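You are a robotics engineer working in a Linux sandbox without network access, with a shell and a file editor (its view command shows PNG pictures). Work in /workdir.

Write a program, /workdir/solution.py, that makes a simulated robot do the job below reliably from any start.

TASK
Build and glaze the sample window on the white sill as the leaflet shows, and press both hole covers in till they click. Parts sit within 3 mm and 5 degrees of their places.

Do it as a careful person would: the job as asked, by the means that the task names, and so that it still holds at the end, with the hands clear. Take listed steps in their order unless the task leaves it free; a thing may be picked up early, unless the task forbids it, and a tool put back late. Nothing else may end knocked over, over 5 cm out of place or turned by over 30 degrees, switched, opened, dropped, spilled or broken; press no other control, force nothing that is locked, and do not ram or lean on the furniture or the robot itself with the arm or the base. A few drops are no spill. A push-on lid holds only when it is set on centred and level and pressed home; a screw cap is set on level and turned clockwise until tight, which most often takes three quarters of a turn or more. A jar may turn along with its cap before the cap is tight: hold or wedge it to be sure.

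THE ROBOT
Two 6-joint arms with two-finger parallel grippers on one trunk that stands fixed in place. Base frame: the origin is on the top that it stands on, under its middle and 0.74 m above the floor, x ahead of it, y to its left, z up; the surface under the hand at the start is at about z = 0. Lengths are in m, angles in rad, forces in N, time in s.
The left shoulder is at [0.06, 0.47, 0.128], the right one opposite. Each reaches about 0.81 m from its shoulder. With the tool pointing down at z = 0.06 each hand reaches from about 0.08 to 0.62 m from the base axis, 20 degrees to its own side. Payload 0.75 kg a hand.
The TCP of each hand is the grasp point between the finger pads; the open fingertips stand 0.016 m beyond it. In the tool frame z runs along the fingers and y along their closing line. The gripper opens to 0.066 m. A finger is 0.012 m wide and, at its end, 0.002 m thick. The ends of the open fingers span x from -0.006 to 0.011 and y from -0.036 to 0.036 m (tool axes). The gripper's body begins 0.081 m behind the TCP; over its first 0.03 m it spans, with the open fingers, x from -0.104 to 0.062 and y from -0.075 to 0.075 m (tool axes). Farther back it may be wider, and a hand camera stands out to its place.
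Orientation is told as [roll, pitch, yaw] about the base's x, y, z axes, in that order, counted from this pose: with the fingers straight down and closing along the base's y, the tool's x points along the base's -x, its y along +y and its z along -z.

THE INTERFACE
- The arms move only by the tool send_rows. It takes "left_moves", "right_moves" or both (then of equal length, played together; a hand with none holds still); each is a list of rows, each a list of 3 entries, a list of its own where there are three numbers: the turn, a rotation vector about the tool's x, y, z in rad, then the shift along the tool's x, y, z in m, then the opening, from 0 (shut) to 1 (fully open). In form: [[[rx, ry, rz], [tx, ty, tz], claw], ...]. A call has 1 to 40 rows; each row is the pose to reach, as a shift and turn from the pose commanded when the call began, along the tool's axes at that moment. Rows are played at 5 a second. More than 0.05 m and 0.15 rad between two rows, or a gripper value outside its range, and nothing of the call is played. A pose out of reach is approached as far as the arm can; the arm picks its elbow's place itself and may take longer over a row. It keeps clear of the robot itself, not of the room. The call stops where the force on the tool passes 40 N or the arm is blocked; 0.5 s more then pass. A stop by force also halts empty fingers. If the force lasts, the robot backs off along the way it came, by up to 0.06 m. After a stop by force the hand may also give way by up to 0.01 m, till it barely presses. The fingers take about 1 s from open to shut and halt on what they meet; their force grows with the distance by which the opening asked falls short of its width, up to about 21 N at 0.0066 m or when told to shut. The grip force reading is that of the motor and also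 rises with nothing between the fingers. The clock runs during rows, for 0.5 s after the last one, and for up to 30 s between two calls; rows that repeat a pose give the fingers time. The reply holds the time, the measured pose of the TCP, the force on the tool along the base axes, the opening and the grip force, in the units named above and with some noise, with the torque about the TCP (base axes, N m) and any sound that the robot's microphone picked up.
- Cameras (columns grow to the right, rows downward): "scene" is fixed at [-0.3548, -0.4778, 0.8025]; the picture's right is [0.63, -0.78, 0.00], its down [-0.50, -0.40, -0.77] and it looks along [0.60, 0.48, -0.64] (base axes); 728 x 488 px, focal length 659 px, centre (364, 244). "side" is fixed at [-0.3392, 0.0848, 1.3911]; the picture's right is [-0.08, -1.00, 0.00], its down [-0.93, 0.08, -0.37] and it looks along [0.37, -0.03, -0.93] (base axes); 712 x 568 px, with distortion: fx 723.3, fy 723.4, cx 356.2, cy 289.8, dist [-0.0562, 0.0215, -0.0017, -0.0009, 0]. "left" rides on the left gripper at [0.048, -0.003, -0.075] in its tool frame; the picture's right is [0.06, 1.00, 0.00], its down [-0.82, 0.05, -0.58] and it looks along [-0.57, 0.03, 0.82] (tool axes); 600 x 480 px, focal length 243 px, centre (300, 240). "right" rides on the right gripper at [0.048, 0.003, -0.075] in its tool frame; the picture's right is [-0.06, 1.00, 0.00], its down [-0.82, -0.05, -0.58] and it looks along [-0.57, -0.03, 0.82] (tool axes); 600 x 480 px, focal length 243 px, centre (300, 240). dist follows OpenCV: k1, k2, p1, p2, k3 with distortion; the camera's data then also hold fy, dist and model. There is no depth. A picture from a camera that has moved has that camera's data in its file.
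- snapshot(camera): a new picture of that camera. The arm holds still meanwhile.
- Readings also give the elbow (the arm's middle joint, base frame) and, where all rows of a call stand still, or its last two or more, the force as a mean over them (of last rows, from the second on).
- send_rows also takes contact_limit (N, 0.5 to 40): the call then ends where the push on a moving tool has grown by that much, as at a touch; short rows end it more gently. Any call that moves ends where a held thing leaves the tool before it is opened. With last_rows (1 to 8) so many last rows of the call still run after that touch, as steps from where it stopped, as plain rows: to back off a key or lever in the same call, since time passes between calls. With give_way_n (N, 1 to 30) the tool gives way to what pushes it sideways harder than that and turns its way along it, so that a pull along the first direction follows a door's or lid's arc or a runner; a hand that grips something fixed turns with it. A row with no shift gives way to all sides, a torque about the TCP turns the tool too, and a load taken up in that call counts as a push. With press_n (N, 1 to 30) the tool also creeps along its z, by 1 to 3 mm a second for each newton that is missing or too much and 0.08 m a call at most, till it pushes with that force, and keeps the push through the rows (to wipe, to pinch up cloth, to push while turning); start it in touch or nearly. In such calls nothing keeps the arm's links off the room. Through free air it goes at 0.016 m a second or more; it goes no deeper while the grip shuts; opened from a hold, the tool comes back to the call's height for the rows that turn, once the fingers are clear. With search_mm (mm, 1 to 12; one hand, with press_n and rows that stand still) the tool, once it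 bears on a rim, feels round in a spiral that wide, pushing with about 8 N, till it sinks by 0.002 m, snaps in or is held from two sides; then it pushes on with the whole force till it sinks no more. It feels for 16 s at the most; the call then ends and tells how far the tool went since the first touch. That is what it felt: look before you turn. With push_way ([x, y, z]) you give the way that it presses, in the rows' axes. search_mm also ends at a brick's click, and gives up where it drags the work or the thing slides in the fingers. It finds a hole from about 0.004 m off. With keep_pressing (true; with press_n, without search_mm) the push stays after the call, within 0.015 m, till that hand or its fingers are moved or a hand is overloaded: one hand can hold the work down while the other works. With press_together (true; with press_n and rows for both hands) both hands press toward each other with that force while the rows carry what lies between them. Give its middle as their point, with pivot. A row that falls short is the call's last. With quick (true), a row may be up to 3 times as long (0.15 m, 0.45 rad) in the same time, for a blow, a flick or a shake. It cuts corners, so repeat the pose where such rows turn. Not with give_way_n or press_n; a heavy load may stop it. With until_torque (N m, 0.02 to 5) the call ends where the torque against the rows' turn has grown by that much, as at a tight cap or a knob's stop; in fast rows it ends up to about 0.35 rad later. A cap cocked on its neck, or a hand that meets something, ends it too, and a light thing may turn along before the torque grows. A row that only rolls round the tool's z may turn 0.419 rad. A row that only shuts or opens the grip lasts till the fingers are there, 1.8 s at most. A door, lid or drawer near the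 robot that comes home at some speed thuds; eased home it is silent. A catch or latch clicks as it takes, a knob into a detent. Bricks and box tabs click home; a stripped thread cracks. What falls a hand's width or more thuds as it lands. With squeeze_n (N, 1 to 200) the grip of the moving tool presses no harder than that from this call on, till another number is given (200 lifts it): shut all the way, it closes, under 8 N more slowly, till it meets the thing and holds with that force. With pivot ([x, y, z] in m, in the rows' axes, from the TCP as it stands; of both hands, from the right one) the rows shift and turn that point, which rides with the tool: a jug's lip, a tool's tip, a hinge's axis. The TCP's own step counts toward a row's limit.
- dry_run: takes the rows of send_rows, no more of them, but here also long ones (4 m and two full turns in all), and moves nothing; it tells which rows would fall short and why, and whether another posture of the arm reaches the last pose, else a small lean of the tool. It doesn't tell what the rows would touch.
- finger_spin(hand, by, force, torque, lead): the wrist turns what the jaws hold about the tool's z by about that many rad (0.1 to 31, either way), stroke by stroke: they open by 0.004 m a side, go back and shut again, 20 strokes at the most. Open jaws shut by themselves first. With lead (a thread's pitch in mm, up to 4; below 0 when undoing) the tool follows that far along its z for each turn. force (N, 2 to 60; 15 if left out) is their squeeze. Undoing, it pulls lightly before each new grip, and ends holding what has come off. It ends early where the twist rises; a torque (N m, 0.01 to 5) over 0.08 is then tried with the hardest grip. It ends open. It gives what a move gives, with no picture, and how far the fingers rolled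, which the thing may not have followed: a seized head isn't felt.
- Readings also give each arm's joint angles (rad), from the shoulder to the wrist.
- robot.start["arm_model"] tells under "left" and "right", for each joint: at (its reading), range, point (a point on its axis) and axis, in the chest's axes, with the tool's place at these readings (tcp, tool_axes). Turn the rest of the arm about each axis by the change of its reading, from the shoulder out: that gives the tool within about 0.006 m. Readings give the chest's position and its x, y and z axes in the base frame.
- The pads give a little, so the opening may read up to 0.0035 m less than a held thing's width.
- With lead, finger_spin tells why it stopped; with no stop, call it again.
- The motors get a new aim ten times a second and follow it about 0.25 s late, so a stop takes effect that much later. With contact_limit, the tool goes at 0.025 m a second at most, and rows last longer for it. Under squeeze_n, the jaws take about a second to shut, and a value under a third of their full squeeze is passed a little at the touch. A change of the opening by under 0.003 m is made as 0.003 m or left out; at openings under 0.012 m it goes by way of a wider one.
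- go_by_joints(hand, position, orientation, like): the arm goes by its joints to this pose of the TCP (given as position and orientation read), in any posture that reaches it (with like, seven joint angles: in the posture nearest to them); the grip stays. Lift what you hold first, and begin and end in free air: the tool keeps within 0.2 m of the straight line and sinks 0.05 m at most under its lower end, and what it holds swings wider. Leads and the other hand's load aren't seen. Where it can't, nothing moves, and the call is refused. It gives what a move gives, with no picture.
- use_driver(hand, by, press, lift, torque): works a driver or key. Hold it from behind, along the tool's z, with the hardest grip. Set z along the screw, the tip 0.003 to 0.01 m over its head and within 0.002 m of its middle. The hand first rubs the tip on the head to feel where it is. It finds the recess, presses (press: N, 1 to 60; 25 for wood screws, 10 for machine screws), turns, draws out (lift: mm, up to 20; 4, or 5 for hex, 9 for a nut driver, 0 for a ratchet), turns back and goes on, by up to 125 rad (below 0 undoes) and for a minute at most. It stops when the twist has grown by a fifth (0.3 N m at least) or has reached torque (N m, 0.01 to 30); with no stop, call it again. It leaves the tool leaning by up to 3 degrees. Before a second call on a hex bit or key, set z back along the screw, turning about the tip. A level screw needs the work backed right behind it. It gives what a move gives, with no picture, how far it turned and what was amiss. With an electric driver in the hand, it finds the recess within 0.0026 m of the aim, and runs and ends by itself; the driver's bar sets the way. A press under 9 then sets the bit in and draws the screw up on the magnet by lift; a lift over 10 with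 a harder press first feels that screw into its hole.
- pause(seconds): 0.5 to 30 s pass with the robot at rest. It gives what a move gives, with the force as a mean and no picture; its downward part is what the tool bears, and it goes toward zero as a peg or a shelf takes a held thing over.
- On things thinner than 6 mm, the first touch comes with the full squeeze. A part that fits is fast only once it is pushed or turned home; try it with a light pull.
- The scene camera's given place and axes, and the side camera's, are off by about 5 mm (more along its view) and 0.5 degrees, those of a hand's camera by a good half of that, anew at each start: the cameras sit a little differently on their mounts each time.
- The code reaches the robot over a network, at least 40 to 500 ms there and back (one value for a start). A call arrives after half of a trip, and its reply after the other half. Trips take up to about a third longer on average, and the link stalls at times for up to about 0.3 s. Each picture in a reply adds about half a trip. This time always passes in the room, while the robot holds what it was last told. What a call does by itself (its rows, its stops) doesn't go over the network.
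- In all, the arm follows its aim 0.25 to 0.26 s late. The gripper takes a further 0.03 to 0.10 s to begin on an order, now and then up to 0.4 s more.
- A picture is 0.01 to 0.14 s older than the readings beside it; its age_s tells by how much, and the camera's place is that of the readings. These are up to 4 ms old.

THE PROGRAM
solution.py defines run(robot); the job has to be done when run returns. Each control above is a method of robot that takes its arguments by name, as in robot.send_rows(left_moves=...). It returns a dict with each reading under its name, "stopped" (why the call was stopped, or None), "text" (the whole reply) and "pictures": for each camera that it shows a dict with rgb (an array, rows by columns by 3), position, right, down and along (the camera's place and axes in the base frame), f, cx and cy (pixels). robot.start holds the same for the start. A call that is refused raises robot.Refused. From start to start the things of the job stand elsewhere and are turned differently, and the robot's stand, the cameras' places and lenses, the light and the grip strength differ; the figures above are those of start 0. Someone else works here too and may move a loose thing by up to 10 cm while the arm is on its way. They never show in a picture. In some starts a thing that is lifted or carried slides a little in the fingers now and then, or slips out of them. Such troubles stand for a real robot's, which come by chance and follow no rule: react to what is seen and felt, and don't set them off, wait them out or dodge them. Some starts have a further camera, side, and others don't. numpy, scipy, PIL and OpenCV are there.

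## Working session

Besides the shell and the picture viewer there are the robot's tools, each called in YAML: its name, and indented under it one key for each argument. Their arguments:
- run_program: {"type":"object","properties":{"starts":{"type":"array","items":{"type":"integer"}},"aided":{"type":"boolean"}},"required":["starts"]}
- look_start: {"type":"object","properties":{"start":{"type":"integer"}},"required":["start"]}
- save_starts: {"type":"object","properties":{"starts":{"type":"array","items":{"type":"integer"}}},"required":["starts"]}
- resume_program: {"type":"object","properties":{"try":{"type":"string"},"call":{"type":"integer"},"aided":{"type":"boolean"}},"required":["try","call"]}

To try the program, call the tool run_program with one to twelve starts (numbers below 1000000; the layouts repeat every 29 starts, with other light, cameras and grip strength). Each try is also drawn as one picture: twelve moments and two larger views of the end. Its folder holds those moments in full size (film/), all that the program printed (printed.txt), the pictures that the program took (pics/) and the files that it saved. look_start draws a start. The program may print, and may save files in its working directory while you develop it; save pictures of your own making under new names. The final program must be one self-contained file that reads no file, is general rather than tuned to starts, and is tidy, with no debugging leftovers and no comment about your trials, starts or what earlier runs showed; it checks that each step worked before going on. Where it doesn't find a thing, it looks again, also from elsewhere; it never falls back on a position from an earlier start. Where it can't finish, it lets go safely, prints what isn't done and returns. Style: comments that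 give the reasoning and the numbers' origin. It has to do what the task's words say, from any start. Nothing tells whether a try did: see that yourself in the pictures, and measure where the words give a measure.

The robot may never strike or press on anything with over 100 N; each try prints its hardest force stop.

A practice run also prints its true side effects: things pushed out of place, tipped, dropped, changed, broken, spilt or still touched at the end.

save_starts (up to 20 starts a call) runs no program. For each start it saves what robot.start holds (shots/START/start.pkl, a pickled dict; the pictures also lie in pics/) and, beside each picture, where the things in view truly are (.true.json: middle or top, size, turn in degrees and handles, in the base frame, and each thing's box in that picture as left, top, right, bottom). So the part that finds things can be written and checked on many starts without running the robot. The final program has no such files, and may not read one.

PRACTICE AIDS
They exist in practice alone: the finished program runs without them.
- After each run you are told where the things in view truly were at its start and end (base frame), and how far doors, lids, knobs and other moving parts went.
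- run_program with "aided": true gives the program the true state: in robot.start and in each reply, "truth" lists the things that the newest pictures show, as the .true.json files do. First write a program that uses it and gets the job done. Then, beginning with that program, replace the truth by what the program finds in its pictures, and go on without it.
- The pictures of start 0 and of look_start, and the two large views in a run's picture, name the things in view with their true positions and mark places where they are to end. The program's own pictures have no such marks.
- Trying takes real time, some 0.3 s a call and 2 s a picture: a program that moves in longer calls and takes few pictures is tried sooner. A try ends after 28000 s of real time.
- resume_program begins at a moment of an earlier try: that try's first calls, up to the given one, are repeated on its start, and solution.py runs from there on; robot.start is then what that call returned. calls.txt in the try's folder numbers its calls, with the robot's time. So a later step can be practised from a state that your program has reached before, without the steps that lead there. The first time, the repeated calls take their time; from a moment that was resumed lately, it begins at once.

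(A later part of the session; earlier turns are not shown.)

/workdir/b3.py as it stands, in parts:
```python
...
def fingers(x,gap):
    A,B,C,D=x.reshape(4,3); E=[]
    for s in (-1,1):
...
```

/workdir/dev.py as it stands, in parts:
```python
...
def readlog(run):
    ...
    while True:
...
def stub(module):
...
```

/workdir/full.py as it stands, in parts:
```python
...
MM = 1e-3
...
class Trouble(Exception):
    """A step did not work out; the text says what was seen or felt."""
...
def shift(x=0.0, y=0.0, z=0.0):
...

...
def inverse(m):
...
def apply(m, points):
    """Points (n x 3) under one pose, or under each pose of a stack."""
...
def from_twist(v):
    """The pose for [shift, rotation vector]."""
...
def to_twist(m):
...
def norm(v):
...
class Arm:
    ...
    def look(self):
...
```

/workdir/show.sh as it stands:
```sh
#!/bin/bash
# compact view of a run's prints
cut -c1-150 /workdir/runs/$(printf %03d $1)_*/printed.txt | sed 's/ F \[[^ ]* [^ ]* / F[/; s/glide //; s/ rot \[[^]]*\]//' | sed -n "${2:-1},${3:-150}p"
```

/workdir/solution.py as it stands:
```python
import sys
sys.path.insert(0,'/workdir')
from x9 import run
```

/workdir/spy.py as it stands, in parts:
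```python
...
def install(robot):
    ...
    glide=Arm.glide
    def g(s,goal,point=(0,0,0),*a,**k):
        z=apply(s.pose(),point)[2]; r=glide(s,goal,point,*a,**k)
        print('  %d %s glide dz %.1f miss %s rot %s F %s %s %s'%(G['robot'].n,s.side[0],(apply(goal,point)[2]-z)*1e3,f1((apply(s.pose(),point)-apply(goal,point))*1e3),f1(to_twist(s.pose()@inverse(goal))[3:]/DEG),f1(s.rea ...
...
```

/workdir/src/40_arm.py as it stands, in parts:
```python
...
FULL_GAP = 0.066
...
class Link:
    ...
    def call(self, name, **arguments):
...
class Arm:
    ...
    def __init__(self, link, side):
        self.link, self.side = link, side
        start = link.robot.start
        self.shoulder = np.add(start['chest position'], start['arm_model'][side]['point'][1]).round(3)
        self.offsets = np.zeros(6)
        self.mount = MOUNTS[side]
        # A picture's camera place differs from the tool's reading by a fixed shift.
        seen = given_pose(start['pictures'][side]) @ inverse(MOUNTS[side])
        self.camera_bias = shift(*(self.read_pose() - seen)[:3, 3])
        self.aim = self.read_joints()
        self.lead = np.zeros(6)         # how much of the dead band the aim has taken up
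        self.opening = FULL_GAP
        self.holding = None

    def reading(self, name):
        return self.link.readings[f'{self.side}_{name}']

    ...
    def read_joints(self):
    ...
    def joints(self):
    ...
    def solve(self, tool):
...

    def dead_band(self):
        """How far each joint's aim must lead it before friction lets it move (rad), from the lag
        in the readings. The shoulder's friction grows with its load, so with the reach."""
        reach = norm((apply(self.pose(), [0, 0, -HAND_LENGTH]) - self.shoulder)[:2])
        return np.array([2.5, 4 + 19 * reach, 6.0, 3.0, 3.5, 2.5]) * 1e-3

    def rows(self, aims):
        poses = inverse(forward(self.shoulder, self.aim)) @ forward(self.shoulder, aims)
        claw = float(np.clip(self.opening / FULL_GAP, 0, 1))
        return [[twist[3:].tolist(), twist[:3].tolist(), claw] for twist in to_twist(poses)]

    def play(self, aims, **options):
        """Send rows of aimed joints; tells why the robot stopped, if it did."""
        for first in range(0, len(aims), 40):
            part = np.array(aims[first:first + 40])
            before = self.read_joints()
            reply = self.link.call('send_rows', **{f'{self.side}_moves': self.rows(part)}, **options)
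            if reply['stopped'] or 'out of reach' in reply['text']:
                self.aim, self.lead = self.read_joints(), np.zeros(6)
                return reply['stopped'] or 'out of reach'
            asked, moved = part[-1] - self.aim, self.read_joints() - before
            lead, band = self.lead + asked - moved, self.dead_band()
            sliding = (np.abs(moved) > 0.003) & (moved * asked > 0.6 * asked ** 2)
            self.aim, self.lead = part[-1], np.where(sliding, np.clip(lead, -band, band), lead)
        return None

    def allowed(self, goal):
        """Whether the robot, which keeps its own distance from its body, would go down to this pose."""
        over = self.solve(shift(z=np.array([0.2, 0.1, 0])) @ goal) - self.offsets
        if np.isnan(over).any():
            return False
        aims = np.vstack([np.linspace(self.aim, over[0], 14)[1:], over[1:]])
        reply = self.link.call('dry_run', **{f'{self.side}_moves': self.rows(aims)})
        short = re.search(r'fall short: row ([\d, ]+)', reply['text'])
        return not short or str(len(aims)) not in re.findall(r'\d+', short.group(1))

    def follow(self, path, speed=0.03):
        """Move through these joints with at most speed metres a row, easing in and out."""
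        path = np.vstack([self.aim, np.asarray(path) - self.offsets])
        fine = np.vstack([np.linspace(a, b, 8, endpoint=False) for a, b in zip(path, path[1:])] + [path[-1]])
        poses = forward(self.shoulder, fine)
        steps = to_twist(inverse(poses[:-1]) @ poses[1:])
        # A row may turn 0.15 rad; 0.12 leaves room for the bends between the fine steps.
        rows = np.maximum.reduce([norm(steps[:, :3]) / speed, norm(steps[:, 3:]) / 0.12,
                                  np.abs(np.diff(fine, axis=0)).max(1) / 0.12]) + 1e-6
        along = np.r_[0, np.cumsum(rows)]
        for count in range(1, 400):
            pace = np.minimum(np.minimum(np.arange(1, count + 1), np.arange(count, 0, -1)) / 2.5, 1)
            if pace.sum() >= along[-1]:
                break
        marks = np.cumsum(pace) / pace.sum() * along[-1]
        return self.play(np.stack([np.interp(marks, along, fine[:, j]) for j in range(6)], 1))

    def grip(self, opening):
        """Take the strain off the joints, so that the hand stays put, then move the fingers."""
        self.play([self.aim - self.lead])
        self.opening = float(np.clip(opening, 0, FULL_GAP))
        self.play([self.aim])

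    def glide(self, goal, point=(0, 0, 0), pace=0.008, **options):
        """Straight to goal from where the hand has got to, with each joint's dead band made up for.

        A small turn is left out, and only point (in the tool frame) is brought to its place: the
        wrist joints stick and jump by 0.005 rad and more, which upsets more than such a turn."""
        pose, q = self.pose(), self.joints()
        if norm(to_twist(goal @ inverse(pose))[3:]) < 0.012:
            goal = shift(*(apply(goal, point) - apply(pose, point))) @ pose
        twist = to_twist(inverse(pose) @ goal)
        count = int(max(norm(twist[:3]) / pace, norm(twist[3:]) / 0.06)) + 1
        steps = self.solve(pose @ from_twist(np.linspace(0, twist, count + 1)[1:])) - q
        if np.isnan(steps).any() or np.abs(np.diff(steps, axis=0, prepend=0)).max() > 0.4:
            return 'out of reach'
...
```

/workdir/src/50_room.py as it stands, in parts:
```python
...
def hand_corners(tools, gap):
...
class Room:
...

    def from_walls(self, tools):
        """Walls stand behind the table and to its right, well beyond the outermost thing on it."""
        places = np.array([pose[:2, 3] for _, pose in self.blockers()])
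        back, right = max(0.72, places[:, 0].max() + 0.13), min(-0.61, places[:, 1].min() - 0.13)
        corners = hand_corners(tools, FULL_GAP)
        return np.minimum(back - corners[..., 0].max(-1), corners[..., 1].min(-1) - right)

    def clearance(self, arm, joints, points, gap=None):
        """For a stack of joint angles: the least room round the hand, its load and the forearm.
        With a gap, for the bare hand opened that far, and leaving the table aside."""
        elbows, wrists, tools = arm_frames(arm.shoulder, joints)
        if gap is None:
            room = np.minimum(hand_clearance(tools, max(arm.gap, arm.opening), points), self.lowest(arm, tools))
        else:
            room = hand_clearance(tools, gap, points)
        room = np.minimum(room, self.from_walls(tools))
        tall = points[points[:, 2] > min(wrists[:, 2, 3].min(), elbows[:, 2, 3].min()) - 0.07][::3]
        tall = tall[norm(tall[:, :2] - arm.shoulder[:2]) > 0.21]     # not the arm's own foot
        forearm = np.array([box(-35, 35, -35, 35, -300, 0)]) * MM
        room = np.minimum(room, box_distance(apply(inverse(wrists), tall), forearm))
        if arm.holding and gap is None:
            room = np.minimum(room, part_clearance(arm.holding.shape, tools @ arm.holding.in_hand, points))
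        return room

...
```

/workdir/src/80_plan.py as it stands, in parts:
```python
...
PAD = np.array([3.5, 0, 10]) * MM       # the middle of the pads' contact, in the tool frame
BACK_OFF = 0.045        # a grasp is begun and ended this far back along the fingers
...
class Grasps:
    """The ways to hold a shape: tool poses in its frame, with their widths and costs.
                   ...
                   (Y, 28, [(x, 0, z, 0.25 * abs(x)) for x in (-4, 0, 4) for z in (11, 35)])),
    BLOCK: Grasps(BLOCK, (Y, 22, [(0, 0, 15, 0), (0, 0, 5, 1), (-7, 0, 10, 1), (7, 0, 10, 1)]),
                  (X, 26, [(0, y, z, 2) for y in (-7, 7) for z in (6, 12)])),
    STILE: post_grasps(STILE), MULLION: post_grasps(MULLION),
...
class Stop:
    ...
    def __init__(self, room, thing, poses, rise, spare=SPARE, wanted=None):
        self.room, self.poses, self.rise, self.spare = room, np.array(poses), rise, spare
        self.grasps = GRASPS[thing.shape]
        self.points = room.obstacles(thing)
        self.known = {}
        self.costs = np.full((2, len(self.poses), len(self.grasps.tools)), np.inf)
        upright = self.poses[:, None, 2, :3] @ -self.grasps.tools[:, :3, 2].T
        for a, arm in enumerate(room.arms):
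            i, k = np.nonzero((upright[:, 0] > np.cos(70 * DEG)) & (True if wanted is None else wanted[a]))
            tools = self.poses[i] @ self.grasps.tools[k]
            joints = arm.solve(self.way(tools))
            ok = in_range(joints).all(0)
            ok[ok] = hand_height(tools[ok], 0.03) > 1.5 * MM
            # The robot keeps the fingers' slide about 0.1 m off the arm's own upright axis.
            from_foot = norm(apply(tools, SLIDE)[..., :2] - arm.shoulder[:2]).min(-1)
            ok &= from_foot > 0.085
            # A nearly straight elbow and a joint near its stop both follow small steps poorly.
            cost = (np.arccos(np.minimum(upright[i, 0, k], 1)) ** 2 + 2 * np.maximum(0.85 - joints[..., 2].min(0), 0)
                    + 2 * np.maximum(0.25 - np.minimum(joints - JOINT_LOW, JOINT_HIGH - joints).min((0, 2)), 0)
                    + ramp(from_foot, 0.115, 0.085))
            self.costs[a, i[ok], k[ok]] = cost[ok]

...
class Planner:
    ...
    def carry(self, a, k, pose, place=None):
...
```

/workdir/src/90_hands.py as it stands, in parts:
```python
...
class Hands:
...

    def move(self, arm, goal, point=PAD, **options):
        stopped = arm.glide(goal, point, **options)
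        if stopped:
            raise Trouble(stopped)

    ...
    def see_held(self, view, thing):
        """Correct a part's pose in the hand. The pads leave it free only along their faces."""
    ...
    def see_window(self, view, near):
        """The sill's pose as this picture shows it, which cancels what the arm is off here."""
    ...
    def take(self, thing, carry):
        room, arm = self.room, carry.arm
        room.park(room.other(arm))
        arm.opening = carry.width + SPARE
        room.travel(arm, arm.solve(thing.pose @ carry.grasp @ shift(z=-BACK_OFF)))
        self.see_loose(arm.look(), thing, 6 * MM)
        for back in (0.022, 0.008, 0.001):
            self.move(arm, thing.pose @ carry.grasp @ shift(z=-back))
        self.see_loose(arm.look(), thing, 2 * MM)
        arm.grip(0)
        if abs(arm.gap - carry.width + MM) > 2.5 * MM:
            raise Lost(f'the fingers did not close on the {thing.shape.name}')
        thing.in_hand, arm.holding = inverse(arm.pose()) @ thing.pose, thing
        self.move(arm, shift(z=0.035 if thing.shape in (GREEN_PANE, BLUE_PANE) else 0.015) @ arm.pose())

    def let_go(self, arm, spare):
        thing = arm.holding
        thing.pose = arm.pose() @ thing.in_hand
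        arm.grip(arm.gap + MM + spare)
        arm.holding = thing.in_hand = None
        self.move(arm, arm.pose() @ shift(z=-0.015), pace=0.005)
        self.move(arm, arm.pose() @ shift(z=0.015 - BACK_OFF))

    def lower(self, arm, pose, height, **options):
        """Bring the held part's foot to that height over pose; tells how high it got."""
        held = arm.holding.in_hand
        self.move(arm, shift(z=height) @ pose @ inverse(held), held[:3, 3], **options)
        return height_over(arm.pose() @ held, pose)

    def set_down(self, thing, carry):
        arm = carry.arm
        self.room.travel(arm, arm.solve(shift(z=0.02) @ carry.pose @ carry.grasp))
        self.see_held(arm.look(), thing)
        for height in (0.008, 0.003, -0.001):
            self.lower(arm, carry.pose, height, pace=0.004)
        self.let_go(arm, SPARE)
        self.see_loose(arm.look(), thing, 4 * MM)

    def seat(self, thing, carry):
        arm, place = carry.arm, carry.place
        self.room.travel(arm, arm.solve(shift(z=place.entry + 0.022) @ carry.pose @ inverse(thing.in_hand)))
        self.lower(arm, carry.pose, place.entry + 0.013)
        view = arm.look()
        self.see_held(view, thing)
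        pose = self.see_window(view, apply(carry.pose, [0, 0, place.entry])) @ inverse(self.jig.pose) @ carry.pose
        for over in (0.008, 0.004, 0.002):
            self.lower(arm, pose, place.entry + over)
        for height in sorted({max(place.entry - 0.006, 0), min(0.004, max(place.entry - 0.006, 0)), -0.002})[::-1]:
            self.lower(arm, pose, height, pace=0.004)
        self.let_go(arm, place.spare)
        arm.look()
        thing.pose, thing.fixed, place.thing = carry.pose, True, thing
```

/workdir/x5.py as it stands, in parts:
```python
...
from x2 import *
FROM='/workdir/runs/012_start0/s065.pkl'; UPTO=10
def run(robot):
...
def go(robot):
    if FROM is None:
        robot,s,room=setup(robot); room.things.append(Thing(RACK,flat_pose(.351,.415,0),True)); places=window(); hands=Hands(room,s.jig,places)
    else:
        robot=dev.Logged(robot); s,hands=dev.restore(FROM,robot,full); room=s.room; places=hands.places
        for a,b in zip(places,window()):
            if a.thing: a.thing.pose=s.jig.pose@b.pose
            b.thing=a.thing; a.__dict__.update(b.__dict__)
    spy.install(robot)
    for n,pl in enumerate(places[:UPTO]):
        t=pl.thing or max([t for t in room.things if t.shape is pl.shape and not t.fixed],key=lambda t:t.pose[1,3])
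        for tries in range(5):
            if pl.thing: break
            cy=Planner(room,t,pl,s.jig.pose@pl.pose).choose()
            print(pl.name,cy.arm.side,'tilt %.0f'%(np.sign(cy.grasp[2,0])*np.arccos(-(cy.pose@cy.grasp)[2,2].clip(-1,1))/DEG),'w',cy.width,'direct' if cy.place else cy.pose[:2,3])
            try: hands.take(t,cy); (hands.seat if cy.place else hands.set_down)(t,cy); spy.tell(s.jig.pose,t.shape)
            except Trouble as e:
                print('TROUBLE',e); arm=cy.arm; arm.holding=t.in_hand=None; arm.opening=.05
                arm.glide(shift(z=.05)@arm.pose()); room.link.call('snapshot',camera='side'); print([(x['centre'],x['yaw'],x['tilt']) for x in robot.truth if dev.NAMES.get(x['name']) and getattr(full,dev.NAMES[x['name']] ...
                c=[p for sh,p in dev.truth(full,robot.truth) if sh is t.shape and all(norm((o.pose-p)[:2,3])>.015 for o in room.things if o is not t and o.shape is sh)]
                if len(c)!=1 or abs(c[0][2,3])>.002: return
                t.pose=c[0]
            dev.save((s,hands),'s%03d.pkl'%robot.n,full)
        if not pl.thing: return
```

```bash
cd /workdir; python3 - <<'E'
import re
p='src/40_arm.py'; s=open(p).read()
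s=s.replace("""        self.aim = self.read_joints()
        self.lead = np.zeros(6)         # how much of the dead band the aim has taken up
""","""        self.start_afresh()
""")
s=s.replace("""    def reading(self, name):
""","""    def start_afresh(self):
        \"\"\"At the start and after a stop, the robot aims at where the hand is read.\"\"\"
        self.aim = self.read_joints()
        self.lag = np.zeros(6)      # by how much the joints would rest behind the aim without friction
        self.doubt = 10.0           # the variance of lag, in units of one move's scatter

    def reading(self, name):
""")
a=s.index("    def dead_band(self):"); b=s.index("    def rows(self, aims):")
s=s[:a]+'''    def dead_band(self):
        """How far each joint's aim must lead it before friction lets it move (rad), measured with
        small steps in free air. The shoulder's friction grows with its load, so with the reach."""
        reach = norm((apply(self.pose(), [0, 0, -HAND_LENGTH]) - self.shoulder)[:2])
        return np.array([2.6, max(30 * reach, 6.0), 7.0, 3.0, 3.6, 2.7]) * 1e-3

'''+s[b:]
a=s.index("    def play(self, aims"); b=s.index("    def allowed(self, goal):")
s=s[:a]+'''    def play(self, aims, free=True, **options):
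        """Send rows of aimed joints; tells why the robot stopped, if it did.

        A move that ends free of touch tells the lag. Each move also scatters by about 0.6 mm,
        which must not be chased, so the lag is averaged over the moves in one posture."""
        for first in range(0, len(aims), 40):
            part = np.array(aims[first:first + 40])
            expected = before = self.read_joints()
            reply = self.link.call('send_rows', **{f'{self.side}_moves': self.rows(part)}, **options)
            if reply['stopped'] or 'out of reach' in reply['text']:
                self.start_afresh()
                return reply['stopped'] or 'out of reach'
            self.aim, band = part[-1], self.dead_band()
            for rest in part - self.lag:
                expected = np.clip(expected, rest - band, rest + band)
            self.doubt += 0.2 + (norm(expected - before) / 0.15) ** 2
            if free:
                self.lag = self.lag + (expected - self.read_joints()) * self.doubt / (self.doubt + 1)
                self.doubt /= self.doubt + 1
        return None

'''+s[b:]
a=s.index("    def grip(self, opening):")
s=s[:a]+'''    def grip(self, opening):
        """Take the strain off the joints, so that the hand stays put, then move the fingers."""
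        self.play([self.read_joints() + self.lag], free=False)
        self.opening = float(np.clip(opening, 0, FULL_GAP))
        self.play([self.aim], free=False)

    def glide(self, goal, pace=0.012, **options):
        """Straight to goal from where the hand has got to, with each joint's lag and dead band
        made up for."""
        pose, q = self.pose(), self.joints()
        twist = to_twist(inverse(pose) @ goal)
        count = int(max(norm(twist[:3]) / pace, norm(twist[3:]) / 0.06)) + 1
        steps = self.solve(pose @ from_twist(np.linspace(0, twist, count + 1)[1:])) - q
        if np.isnan(steps).any() or np.abs(np.diff(steps, axis=0, prepend=0)).max() > 0.4:
            return 'out of reach'
        push = self.dead_band() * np.clip(steps / 0.002, -1, 1)
        return self.play(self.read_joints() + self.lag + steps + push, **options)
'''
s=s.replace("path = np.vstack([self.aim, np.asarray(path) - self.offsets])","path = np.vstack([self.aim, np.asarray(path) - self.offsets + self.lag])")
open(p,'w').write(s)

p='src/50_room.py'; s=open(p).read()
s=s.replace('''    def from_walls(self, tools):
''','''    def from_walls(self, elbows, tools):
''')
s=s.replace('''        corners = hand_corners(tools, FULL_GAP)
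''','''        # The upper arm's top swings out backward when the hand is drawn in.
        corners = np.concatenate([hand_corners(tools, FULL_GAP), apply(elbows, [[-0.065, 0, 0]])], -2)
''')
s=s.replace("self.from_walls(tools))","self.from_walls(elbows, tools))")
open(p,'w').write(s)

p='src/80_plan.py'; s=open(p).read()
s=s.replace('''    BLOCK: Grasps(BLOCK, (Y, 22, [(0, 0, 15, 0), (0, 0, 5, 1), (-7, 0, 10, 1), (7, 0, 10, 1)]),
                  (X, 26, [(0, y, z, 2) for y in (-7, 7) for z in (6, 12)])),''','''    BLOCK: Grasps(BLOCK, (X, 26, [(0, y, z, cost) for y in (-3, 3) for z, cost in ((11, 0), (6, 1))]),
                  (Y, 22, [(0, 0, 5, 2), (-7, 0, 10, 2), (7, 0, 10, 2), (0, 0, 12, 2)])),''')
s=s.replace("cost = (np.arccos(np.minimum(upright[i, 0, k], 1)) ** 2 + 2","tilt = np.arccos(np.minimum(upright[i, 0, k], 1))\n            cost = (tilt ** 2 + 3 * tilt ** 4 + 2")
open(p,'w').write(s)
E
grep -n "lead\b" src/*.py; sed -n 1,80p x4.py | head -60
```

```text
src/40_arm.py:88:        """How far each joint's aim must lead it before friction lets it move (rad), measured with
from x3 import *
def run(robot):
    robot,s,room=setup(robot); L,R=room.arms
    room.park(R); L.opening=0.02
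    for yaw in (0,-90,150):
        room.travel(L,L.solve(shift(0.27,0.15,0.22)@turn(2,yaw*DEG)@TOOL_DOWN))
        eye(room,R,apply(L.pose(),[0,0,-.03]),turn(0,70*DEG)@turn(2,90*DEG)@TOOL_DOWN,.30)
    dev.save(V,'views.pkl',full)
```

```bash
cd /workdir; python3 - <<'E'
p='src/80_plan.py'; s=open(p).read()
s=s.replace("for y in (-3, 3) for z, cost in ((11, 0), (6, 1))]","for y in (-5.5, 5.5) for z, cost in ((13, 0), (6, 1))]")
open(p,'w').write(s)
p='src/90_hands.py'; s=open(p).read()
s=s.replace('''    def move(self, arm, goal, point=PAD, **options):
        stopped = arm.glide(goal, point, **options)''','''    def move(self, arm, goal, **options):
        stopped = arm.glide(goal, **options)''')
s=s.replace("for back in (0.022, 0.008, 0.001):","for back in (0.024, 0.01, 0.0):")
s=s.replace("self.move(arm, arm.pose() @ shift(z=-0.015), pace=0.005)\n        self.move(arm, arm.pose() @ shift(z=0.015 - BACK_OFF))","self.move(arm, arm.pose() @ shift(z=-BACK_OFF), pace=0.008)")
s=s.replace("@ inverse(held), held[:3, 3], **options)","@ inverse(held), **options)")
s=s.replace('''        for height in (0.008, 0.003, -0.001):
            self.lower(arm, carry.pose, height, pace=0.004)
''','''        self.lower(arm, carry.pose, 0.008)
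        self.lower(arm, carry.pose, -0.001, pace=0.005, free=False)
''')
a=s.index("        for over in (0.008, 0.004, 0.002):"); b=s.index("        self.let_go(arm, place.spare)")
s=s[:a]+'''        self.lower(arm, pose, place.entry + 0.005)
        height = self.lower(arm, pose, max(place.entry - 0.007, -0.002), pace=0.006, free=False)
        print('   entered', round((place.entry - height) / MM, 1))
        if height > place.entry - 0.003:
            arm.look()
            raise Trouble('on the rim')
        if place.entry > 0.02:
            self.lower(arm, pose, 0.008, pace=0.008, free=False)
        height = self.lower(arm, pose, -0.002, pace=0.005, free=False)
        view = arm.look()
        self.see_held(view, thing)
        print('   seated', to_twist(inverse(self.see_window(view, apply(carry.pose, [0, 0, place.entry])) @ inverse(self.jig.pose) @ carry.pose) @ arm.pose() @ thing.in_hand) * [1e3, 1e3, 1e3, 57, 57, 57])
'''+s[b:]
open(p,'w').write(s)
s=open('spy.py').read()
s=s.replace("""    def g(s,goal,point=(0,0,0),*a,**k):
        z=apply(s.pose(),point)[2]; r=glide(s,goal,point,*a,**k)""","""    def g(s,goal,*a,**k):
        point=s.holding.in_hand[:3,3] if s.holding else PAD; z=apply(s.pose(),point)[2]; r=glide(s,goal,*a,**k)""")
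open('spy.py','w').write(s)
s=open('x5.py').read()
s=s.replace("FROM='/workdir/runs/012_start0/s065.pkl'; UPTO=10","FROM='/workdir/runs/018_start0/s120.pkl'; UPTO=13")
s=s.replace("    spy.install(robot)\n","    spy.install(robot)\n    for a in room.arms:\n        if not hasattr(a,'lag'): a.lag=np.zeros(6); a.doubt=10.\n")
s=s.replace("""print('TROUBLE',e); arm=cy.arm;""","""print('TROUBLE',e); return; arm=cy.arm;""")
open('x5.py','w').write(s)
E
python3 -c "import dev; dev.stub('x5')"
```

```text
(no output)
```

resume_program:
  try: "018_start0"
  call: 239
  aided: true

```text
start 0: the program ran to its end; ended at 597 s after 119 calls; force stops 0; side effects: sw pane2 is still touched; picture: runs/020_start0/film.png
truly, at the start (base frame, m): frame spigot middle [0.417, 0.017, 0.023], turned -64.0 degrees; white window stile middle [0.268, -0.239, 0.052], turned -155.0 degrees; frame spigot middle [0.034, 0.094, 0.023], turned 165.0 degrees; white window mullion middle [0.334, -0.336, 0.052], turned 20.0 degrees; frame spigot middle [0.357, -0.102, 0.023], turned -64.0 degrees; white window stile middle [0.355, -0.404, 0.052], turned -111.0 degrees; blue setting block middle [0.085, 0.094, 0.009], turned 15.0 degrees; blue setting block middle [0.122, 0.264, 0.009], turned -21.0 degrees; blue setting block middle [0.186, 0.384, 0.009], turned 89.0 degrees; blue setting block middle [0.369, 0.104, 0.009], turned -86.0 degrees; green tinted pane middle [0.321, 0.415, 0.055], turned -90.0 degrees; blue tinted pane middle [0.381, 0.415, 0.055], turned -90.0 degrees; white head rail middle [0.164, 0.041, 0.019], turned -92.0 degrees; black hole cover middle [0.502, -0.301, 0.008], turned 136.0 degrees; black hole cover middle [0.271, -0.403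, 0.008], turned 27.0 degrees; leaflet middle [0.566, 0.071, 0.133], turned -90.0 degrees
truly, at the end (base frame, m): frame spigot middle [0.291, 0.069, 0.043], turned -90.0 degrees; white window stile middle [0.291, 0.243, 0.092], turned -90.0 degrees; frame spigot middle [0.291, 0.248, 0.043], turned 90.0 degrees; white window mullion middle [0.291, 0.067, 0.093], turned -90.0 degrees; frame spigot middle [0.291, -0.108, 0.043], turned -90.0 degrees; white window stile middle [0.292, -0.103, 0.092], turned 90.0 degrees; blue setting block middle [0.291, -0.056, 0.044], turned -89.0 degrees; blue setting block middle [0.291, 0.122, 0.044], turned -91.0 degrees; blue setting block middle [0.292, 0.198, 0.047], turned -90.0 degrees; blue setting block middle [0.291, 0.018, 0.044], turned 90.0 degrees; green tinted pane middle [0.32, 0.149, 0.122], turned 28.0 degrees; blue tinted pane middle [0.291, -0.016, 0.192], turned -90.0 degrees; white head rail middle [0.164, 0.041, 0.019], turned -92.0 degrees; black hole cover middle [0.502, -0.301, 0.008], turned 136.0 degrees; black hole cover middle [0.271, -0.403, 0.008], turned 27.0 degrees; leaflet middle [0.566, 0.071, 0.133], turned -90.0 degrees
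 -> 48.5 moved [0.6 1.0 2.4] 
  81 r glide dz 43.2 miss [0.3 -0.2 1.4] rot [-0.1 0.1 -0.3] F [0.6 2.5 -5.9]  
  truth [0.291, 0.069, 0.092] yaw -90.0 tilt 0 [0.04, 0.144]
green pane left tilt 0 w 0.0055 direct
  85 fit green pane 0.84/152 [0.2 0.5 -0.3 -0.0 0.0 0.2]
  86 l glide dz -22.3 miss [0.6 -0.6 -0.8] rot [-0.3 0.4 -0.1] F [1.7 -0.3 4.4]  
  87 l glide dz -13.2 miss [-0.2 -0.2 -1.1] rot [0.1 0.1 -0.0] F [0.7 0.7 4.5]  
  88 l glide dz -8.9 miss [0.5 -0.5 0.6] rot [-0.1 0.1 -0.1] F [0.8 -0.7 3.3]  
  89 fit green pane 0.88/221 [0.3 1.3 1.2 0.1 -0.3 -0.0]
  91 grip 0.0 -> 5.8 moved [0.1 -0.3 -0.3] 
  92 l glide dz 35.0 miss [-1.8 0.4 -2.1] rot [0.0 -0.0 0.4] F [1.5 0.5 -9.0]  
  94 l glide dz -10.9 miss [3.1 0.7 0.9] rot [-0.1 -0.4 0.3] F [0.3 -1.8 2.5]  
  95 fit green pane 0.83/214 [0.6 -0.4 -0.8 0.4 -1.1 0.2]
  95 fit window 0.88/301 [0.2 -1.0 -1.6 0.4 0.2 0.0]
  96 l glide dz -11.4 miss [0.2 -0.3 -0.4] rot [-0.1 0.0 -0.0] F [9.4 -11.5 2.5]  
  97 l glide dz -11.6 miss [1.1 -0.2 3.7] rot [-0.3 -0.2 0.1] F [6.0 -8.4 5.9]  
   entered 3.3
  98 l glide dz -90.0 miss [3.7 4.8 2.3] rot [0.1 -0.1 -0.2] F [-1.0 4.5 5.4]  
  99 l glide dz -12.3 miss [3.2 1.9 3.6] rot [-0.3 -0.2 -0.0] F [1.3 2.6 7.9]  
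  100 fit green pane 0.67/170 [-3.1 -0.4 3.5 -1.7 -4.7 -0.6]
  100 fit window 0.72/398 [-0.0 -1.0 0.6 0.3 -0.1 0.1]
   seated [-11.88   0.59  -3.82  -1.83   4.41   0.4 ]
  102 grip 18.8 -> 18.7 moved [0.0 -0.1 -0.0] 
  103 l glide dz 45.0 miss [1.1 0.0 2.2] rot [-0.2 -0.2 0.0] F [0.5 -0.3 -6.6]  
  truth [0.291, 0.139, 0.118] yaw 90.0 tilt 94 [0.04, 0.197]
blue pane left tilt 15 w 0.0055 direct
  106 fit blue pane 0.86/168 [0.8 0.6 -0.5 0.0 -0.3 0.2]
  107 l glide dz -18.7 miss [0.4 -1.0 -0.1] rot [-0.2 0.2 -0.2] F [1.0 0.8 4.8]  
  108 l glide dz -13.4 miss [-0.0 -0.6 -0.2] rot [0.3 0.3 -0.0] F [0.1 1.3 4.4]  
  109 l glide dz -9.5 miss [0.0 -1.4 0.2] rot [-0.2 -0.1 -0.3] F [1.7 1.0 4.4]  
  110 fit blue pane 0.74/197 [0.0 0.6 0.2 0.2 -0.1 0.0]
  112 grip 0.0 -> 5.8 moved [-0.1 -0.1 -0.7] 
  113 l glide dz 35.0 miss [-1.4 -0.3 -2.5] rot [-0.0 0.3 0.1] F [1.3 -0.5 -8.5]  
  115 l glide dz -14.6 miss [1.7 0.2 0.0] rot [-0.0 0.1 0.2] F [10.7 -22.4 7.7]  
  116 fit blue pane 0.84/222 [3.6 0.0 0.9 0.4 -2.6 0.4]
  116 fit window 0.81/384 [-0.1 0.5 -0.2 0.0 0.2 -0.0]
  117 l glide dz -8.5 miss [2.0 0.5 -0.6] rot [0.1 -0.2 0.2] F [10.5 -19.6 4.9]  
  118 l glide dz -11.4 miss [0.3 -1.0 4.8] rot [-0.5 -0.2 -0.1] F [10.4 -18.3 7.0]  
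   entered 2.2
TROUBLE on the rim
```

```bash
cd /workdir; ./show.sh 20 1 92; ls runs/020_start0/
```

```text
left stile right tilt -8 w 0.036000000000000004 [0.09 0.09]
  2 fit stile 0.85/185 [0.3 -0.7 0.7 -0.1 0.1 0.3]
  3 r dz -20.4 miss [-1.2 1.0 1.0] F[5.2]  
  4 r dz -14.8 miss [0.3 -0.1 0.1] F[4.9]  
  5 r dz -10.1 miss [-0.1 0.3 0.6] F[4.5]  
  6 fit stile 0.79/235 [0.1 -0.3 0.0 -0.0 0.0 -0.2]
  8 grip 0.0 -> 35.5 moved [-0.6 -0.8 -0.9] 
  9 r dz 15.0 miss [-1.7 -1.2 -2.4] F[-8.5]  
  11 fit stile 0.75/196 [-0.1 0.1 -0.0 0.2 -0.2 -0.2]
  12 r dz -15.2 miss [1.2 -1.6 -4.7] F[-0.7]  
  13 r dz -4.3 miss [1.3 0.5 1.1] F[2.0]  
  15 grip 50.5 -> 50.6 moved [0.5 0.3 -0.0] 
  16 r dz 44.6 miss [0.2 -0.4 -0.4] F[-6.3]  
  17 fit stile 0.80/174 [-0.3 0.7 -0.1 -0.3 0.1 0.3]
left stile left tilt -0 w 0.036000000000000004 direct
  20 fit stile 0.92/154 [-0.3 1.7 0.6 0.1 -0.0 -0.2]
  21 l dz -24.6 miss [-0.1 0.4 0.6] F[4.2]  
  22 l dz -14.6 miss [0.8 -0.3 -0.6] F[3.6]  
  23 l dz -9.4 miss [1.1 0.2 0.2] F[3.9]  
  24 fit stile 0.77/178 [0.1 -0.1 -0.1 0.1 0.0 -0.2]
  26 grip 0.0 -> 35.5 moved [0.2 0.5 -0.2] 
  27 l dz 15.0 miss [-1.3 0.5 -0.9] F[-7.5]  
  29 l dz -13.1 miss [-1.1 -2.2 0.2] F[3.8]  
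  30 fit stile 0.84/156 [0.5 0.5 -0.3 0.1 0.2 -0.4]
  30 fit window 0.87/415 [0.2 -0.2 0.5 -0.1 0.0 0.0]
  31 l dz -8.1 miss [0.4 0.2 0.7] F[3.3]  
  32 l dz -12.7 miss [-0.8 -0.8 0.2] F[2.2]  
   entered 6.8
  33 l dz -11.2 miss [-0.5 -0.7 0.1] F[3.9]  
  34 l dz -10.1 miss [-0.3 -0.9 2.5] F[13.3]  
  35 fit stile 0.85/156 [-0.0 -0.0 -0.1 -0.1 0.1 -0.1]
  35 fit window 0.86/489 [0.5 -0.0 0.3 -0.1 0.1 0.0]
   seated [ 0.99 -0.49  0.76  0.06  0.09 -0.04]
  37 grip 48.5 -> 48.5 moved [-0.4 -0.5 0.1] 
  38 l dz 45.0 miss [-1.1 0.1 -0.1] F[-6.1]  
  truth [0.291, 0.243, 0.092] yaw -90.0 tilt 0 [0.04, 0.144]
right stile right tilt 8 w 0.036000000000000004 direct
  42 fit stile 0.91/151 [1.5 0.6 1.1 0.3 -0.0 0.4]
  43 r dz -23.2 miss [0.2 -1.4 1.2] F[4.9]  
  44 r dz -15.1 miss [0.5 0.9 0.4] F[4.7]  
  45 r dz -10.3 miss [0.6 0.3 0.3] F[4.9]  
  46 fit stile 0.88/203 [-0.2 -0.4 -0.2 0.0 0.0 0.1]
  48 grip 0.0 -> 35.5 moved [-0.8 0.1 -0.6] 
  49 r dz 15.0 miss [-2.4 -2.0 -2.4] F[-8.4]  
  51 r dz -16.4 miss [-0.0 -1.2 -1.0] F[2.9]  
  52 fit stile 0.80/143 [-0.1 -0.3 0.3 -0.1 0.1 0.1]
  52 fit window 0.84/502 [0.3 0.3 0.2 0.0 -0.0 0.0]
  53 r dz -6.4 miss [0.3 -0.6 -1.4] F[3.3]  
  54 r dz -10.6 miss [0.4 0.5 0.2] F[3.5]  
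   entered 6.8
  55 r dz -11.2 miss [0.6 0.7 -0.3] F[3.2]  
  56 r dz -9.7 miss [0.5 0.9 2.1] F[12.0]  
  57 fit stile 0.78/139 [-0.0 0.0 -0.0 -0.0 0.2 -0.0]
  57 fit window 0.83/600 [0.3 -0.1 0.5 -0.0 0.1 -0.0]
   seated [ 0.97 -0.38 -0.11 -0.05 -0.1   0.26]
  59 grip 48.5 -> 48.5 moved [0.0 0.0 0.0] 
  60 r dz 44.6 miss [-0.3 -0.7 1.1] F[-5.5]  
  truth [0.291, 0.243, 0.092] yaw -90.0 tilt 0 [0.04, 0.144]
  truth [0.292, -0.103, 0.092] yaw 90.0 tilt 0 [0.04, 0.144]
mullion right tilt 15 w 0.036000000000000004 direct
  63 fit mullion 0.88/180 [1.3 0.1 1.3 0.1 0.1 -0.2]
  64 r dz -26.4 miss [-0.2 -0.3 -0.8] F[4.5]  
  65 r dz -12.7 miss [-0.1 0.8 0.2] F[5.0]  
  66 r dz -9.9 miss [-0.2 -0.5 0.4] F[4.8]  
  67 fit mullion 0.86/247 [-0.1 -0.1 0.1 0.0 0.0 -0.1]
  69 grip 0.0 -> 35.5 moved [-0.4 0.2 -0.4] 
  70 r dz 15.0 miss [-0.6 -0.1 -0.5] F[-2.3]  
  72 r dz -10.0 miss [0.8 -0.2 -1.3] F[-0.5]  
  73 fit mullion 0.30/74 [2.9 0.3 -2.8 0.4 1.2 -0.3]
  73 fit window 0.79/679 [0.1 0.1 0.3 0.0 0.3 0.1]
  74 r dz -9.8 miss [-0.3 1.4 0.3] F[0.3]  
  75 r dz -12.3 miss [-0.5 0.4 0.2] F[2.9]  
   entered 6.8
  76 r dz -11.2 miss [0.2 1.7 10.6] F[8.1]  
  77 r dz -20.6 miss [1.6 6.1 20.7] F[21.2]  
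  78 fit mullion 0.27/68 [0.4 -0.6 -1.6 -0.2 0.1 0.1]
  78 fit window 0.79/707 [0.6 -0.3 0.1 0.0 0.3 0.0]
   seated [-6.6   0.61 20.58  0.9   2.11  0.17]
  80 grip 48.5 -> 48.5 moved [0.6 1.0 2.4] 
  81 r dz 43.2 miss [0.3 -0.2 1.4] F[-5.9]  
  truth [0.291, 0.069, 0.092] yaw -90.0 tilt 0 [0.04, 0.144]
green pane left tilt 0 w 0.0055 direct
  85 fit green pane 0.84/152 [0.2 0.5 -0.3 -0.0 0.0 0.2]
  86 l dz -22.3 miss [0.6 -0.6 -0.8] F[4.4]  
  87 l dz -13.2 miss [-0.2 -0.2 -1.1] F[4.5]  
  88 l dz -8.9 miss [0.5 -0.5 0.6] F[3.3]  
  89 fit green pane 0.88/221 [0.3 1.3 1.2 0.1 -0.3 -0.0]
  91 grip 0.0 -> 5.8 moved [0.1 -0.3 -0.3] 
  92 l dz 35.0 miss [-1.8 0.4 -2.1] F[-9.0]  
  94 l dz -10.9 miss [3.1 0.7 0.9] F[2.5]  
  95 fit green pane 0.83/214 [0.6 -0.4 -0.8 0.4 -1.1 0.2]
  95 fit window 0.88/301 [0.2 -1.0 -1.6 0.4 0.2 0.0]
calls.txt
film
film.png
log.pkl
o002.jpg
o006.jpg
o011.jpg
o017.jpg
o020.jpg
o024.jpg
o030.jpg
o035.jpg
o042.jpg
o046.jpg
o052.jpg
o057.jpg
o063.jpg
o067.jpg
o073.jpg
o078.jpg
o085.jpg
o089.jpg
o095.jpg
o100.jpg
o106.jpg
o110.jpg
o116.jpg
pics
printed.txt
s017.pkl
s039.pkl
s061.pkl
s082.pkl
s104.pkl
solution.py
```

View /workdir/runs/020_start0/o095.jpg

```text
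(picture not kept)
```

```bash
cd /workdir; python3 - <<'E'
import cv2,numpy as np
r='runs/020_start0/'
ims=[cv2.resize(cv2.imread(r+f),(750,600),interpolation=cv2.INTER_AREA) for f in('o067.jpg','o073.jpg','o089.jpg','o100.jpg')]
cv2.imwrite('v/a.jpg',np.vstack([np.hstack(ims[:2]),np.hstack(ims[2:])]))
E
python3 - <<'E'
import sys; sys.path.insert(0,'/workdir')
import dev
L=dev.readlog(20)
for n in (67,73,78,89,95,100,106):
    print(n,[(t['name'][:14],t['centre'],t['yaw'],t['tilt']) for t in L[n][2].get('truth',[]) if ('mullion' in t['name'] and n<80) or ('green' in t['name'] and n>80)], L[n][2]['left_position' if n>80 else 'right_position'])
for n in (70,71,72,96,97,98,99): print(n,L[n][2]['text'][:90].replace('\n',' '),L[n][2]['left_joint angles'],L[n][2]['right_finger_gap'],L[n][2]['right_gripper_force'])
E
```

```text
Traceback (most recent call last):
  File "<stdin>", line 5, in <module>
KeyError: 'right_position'
```

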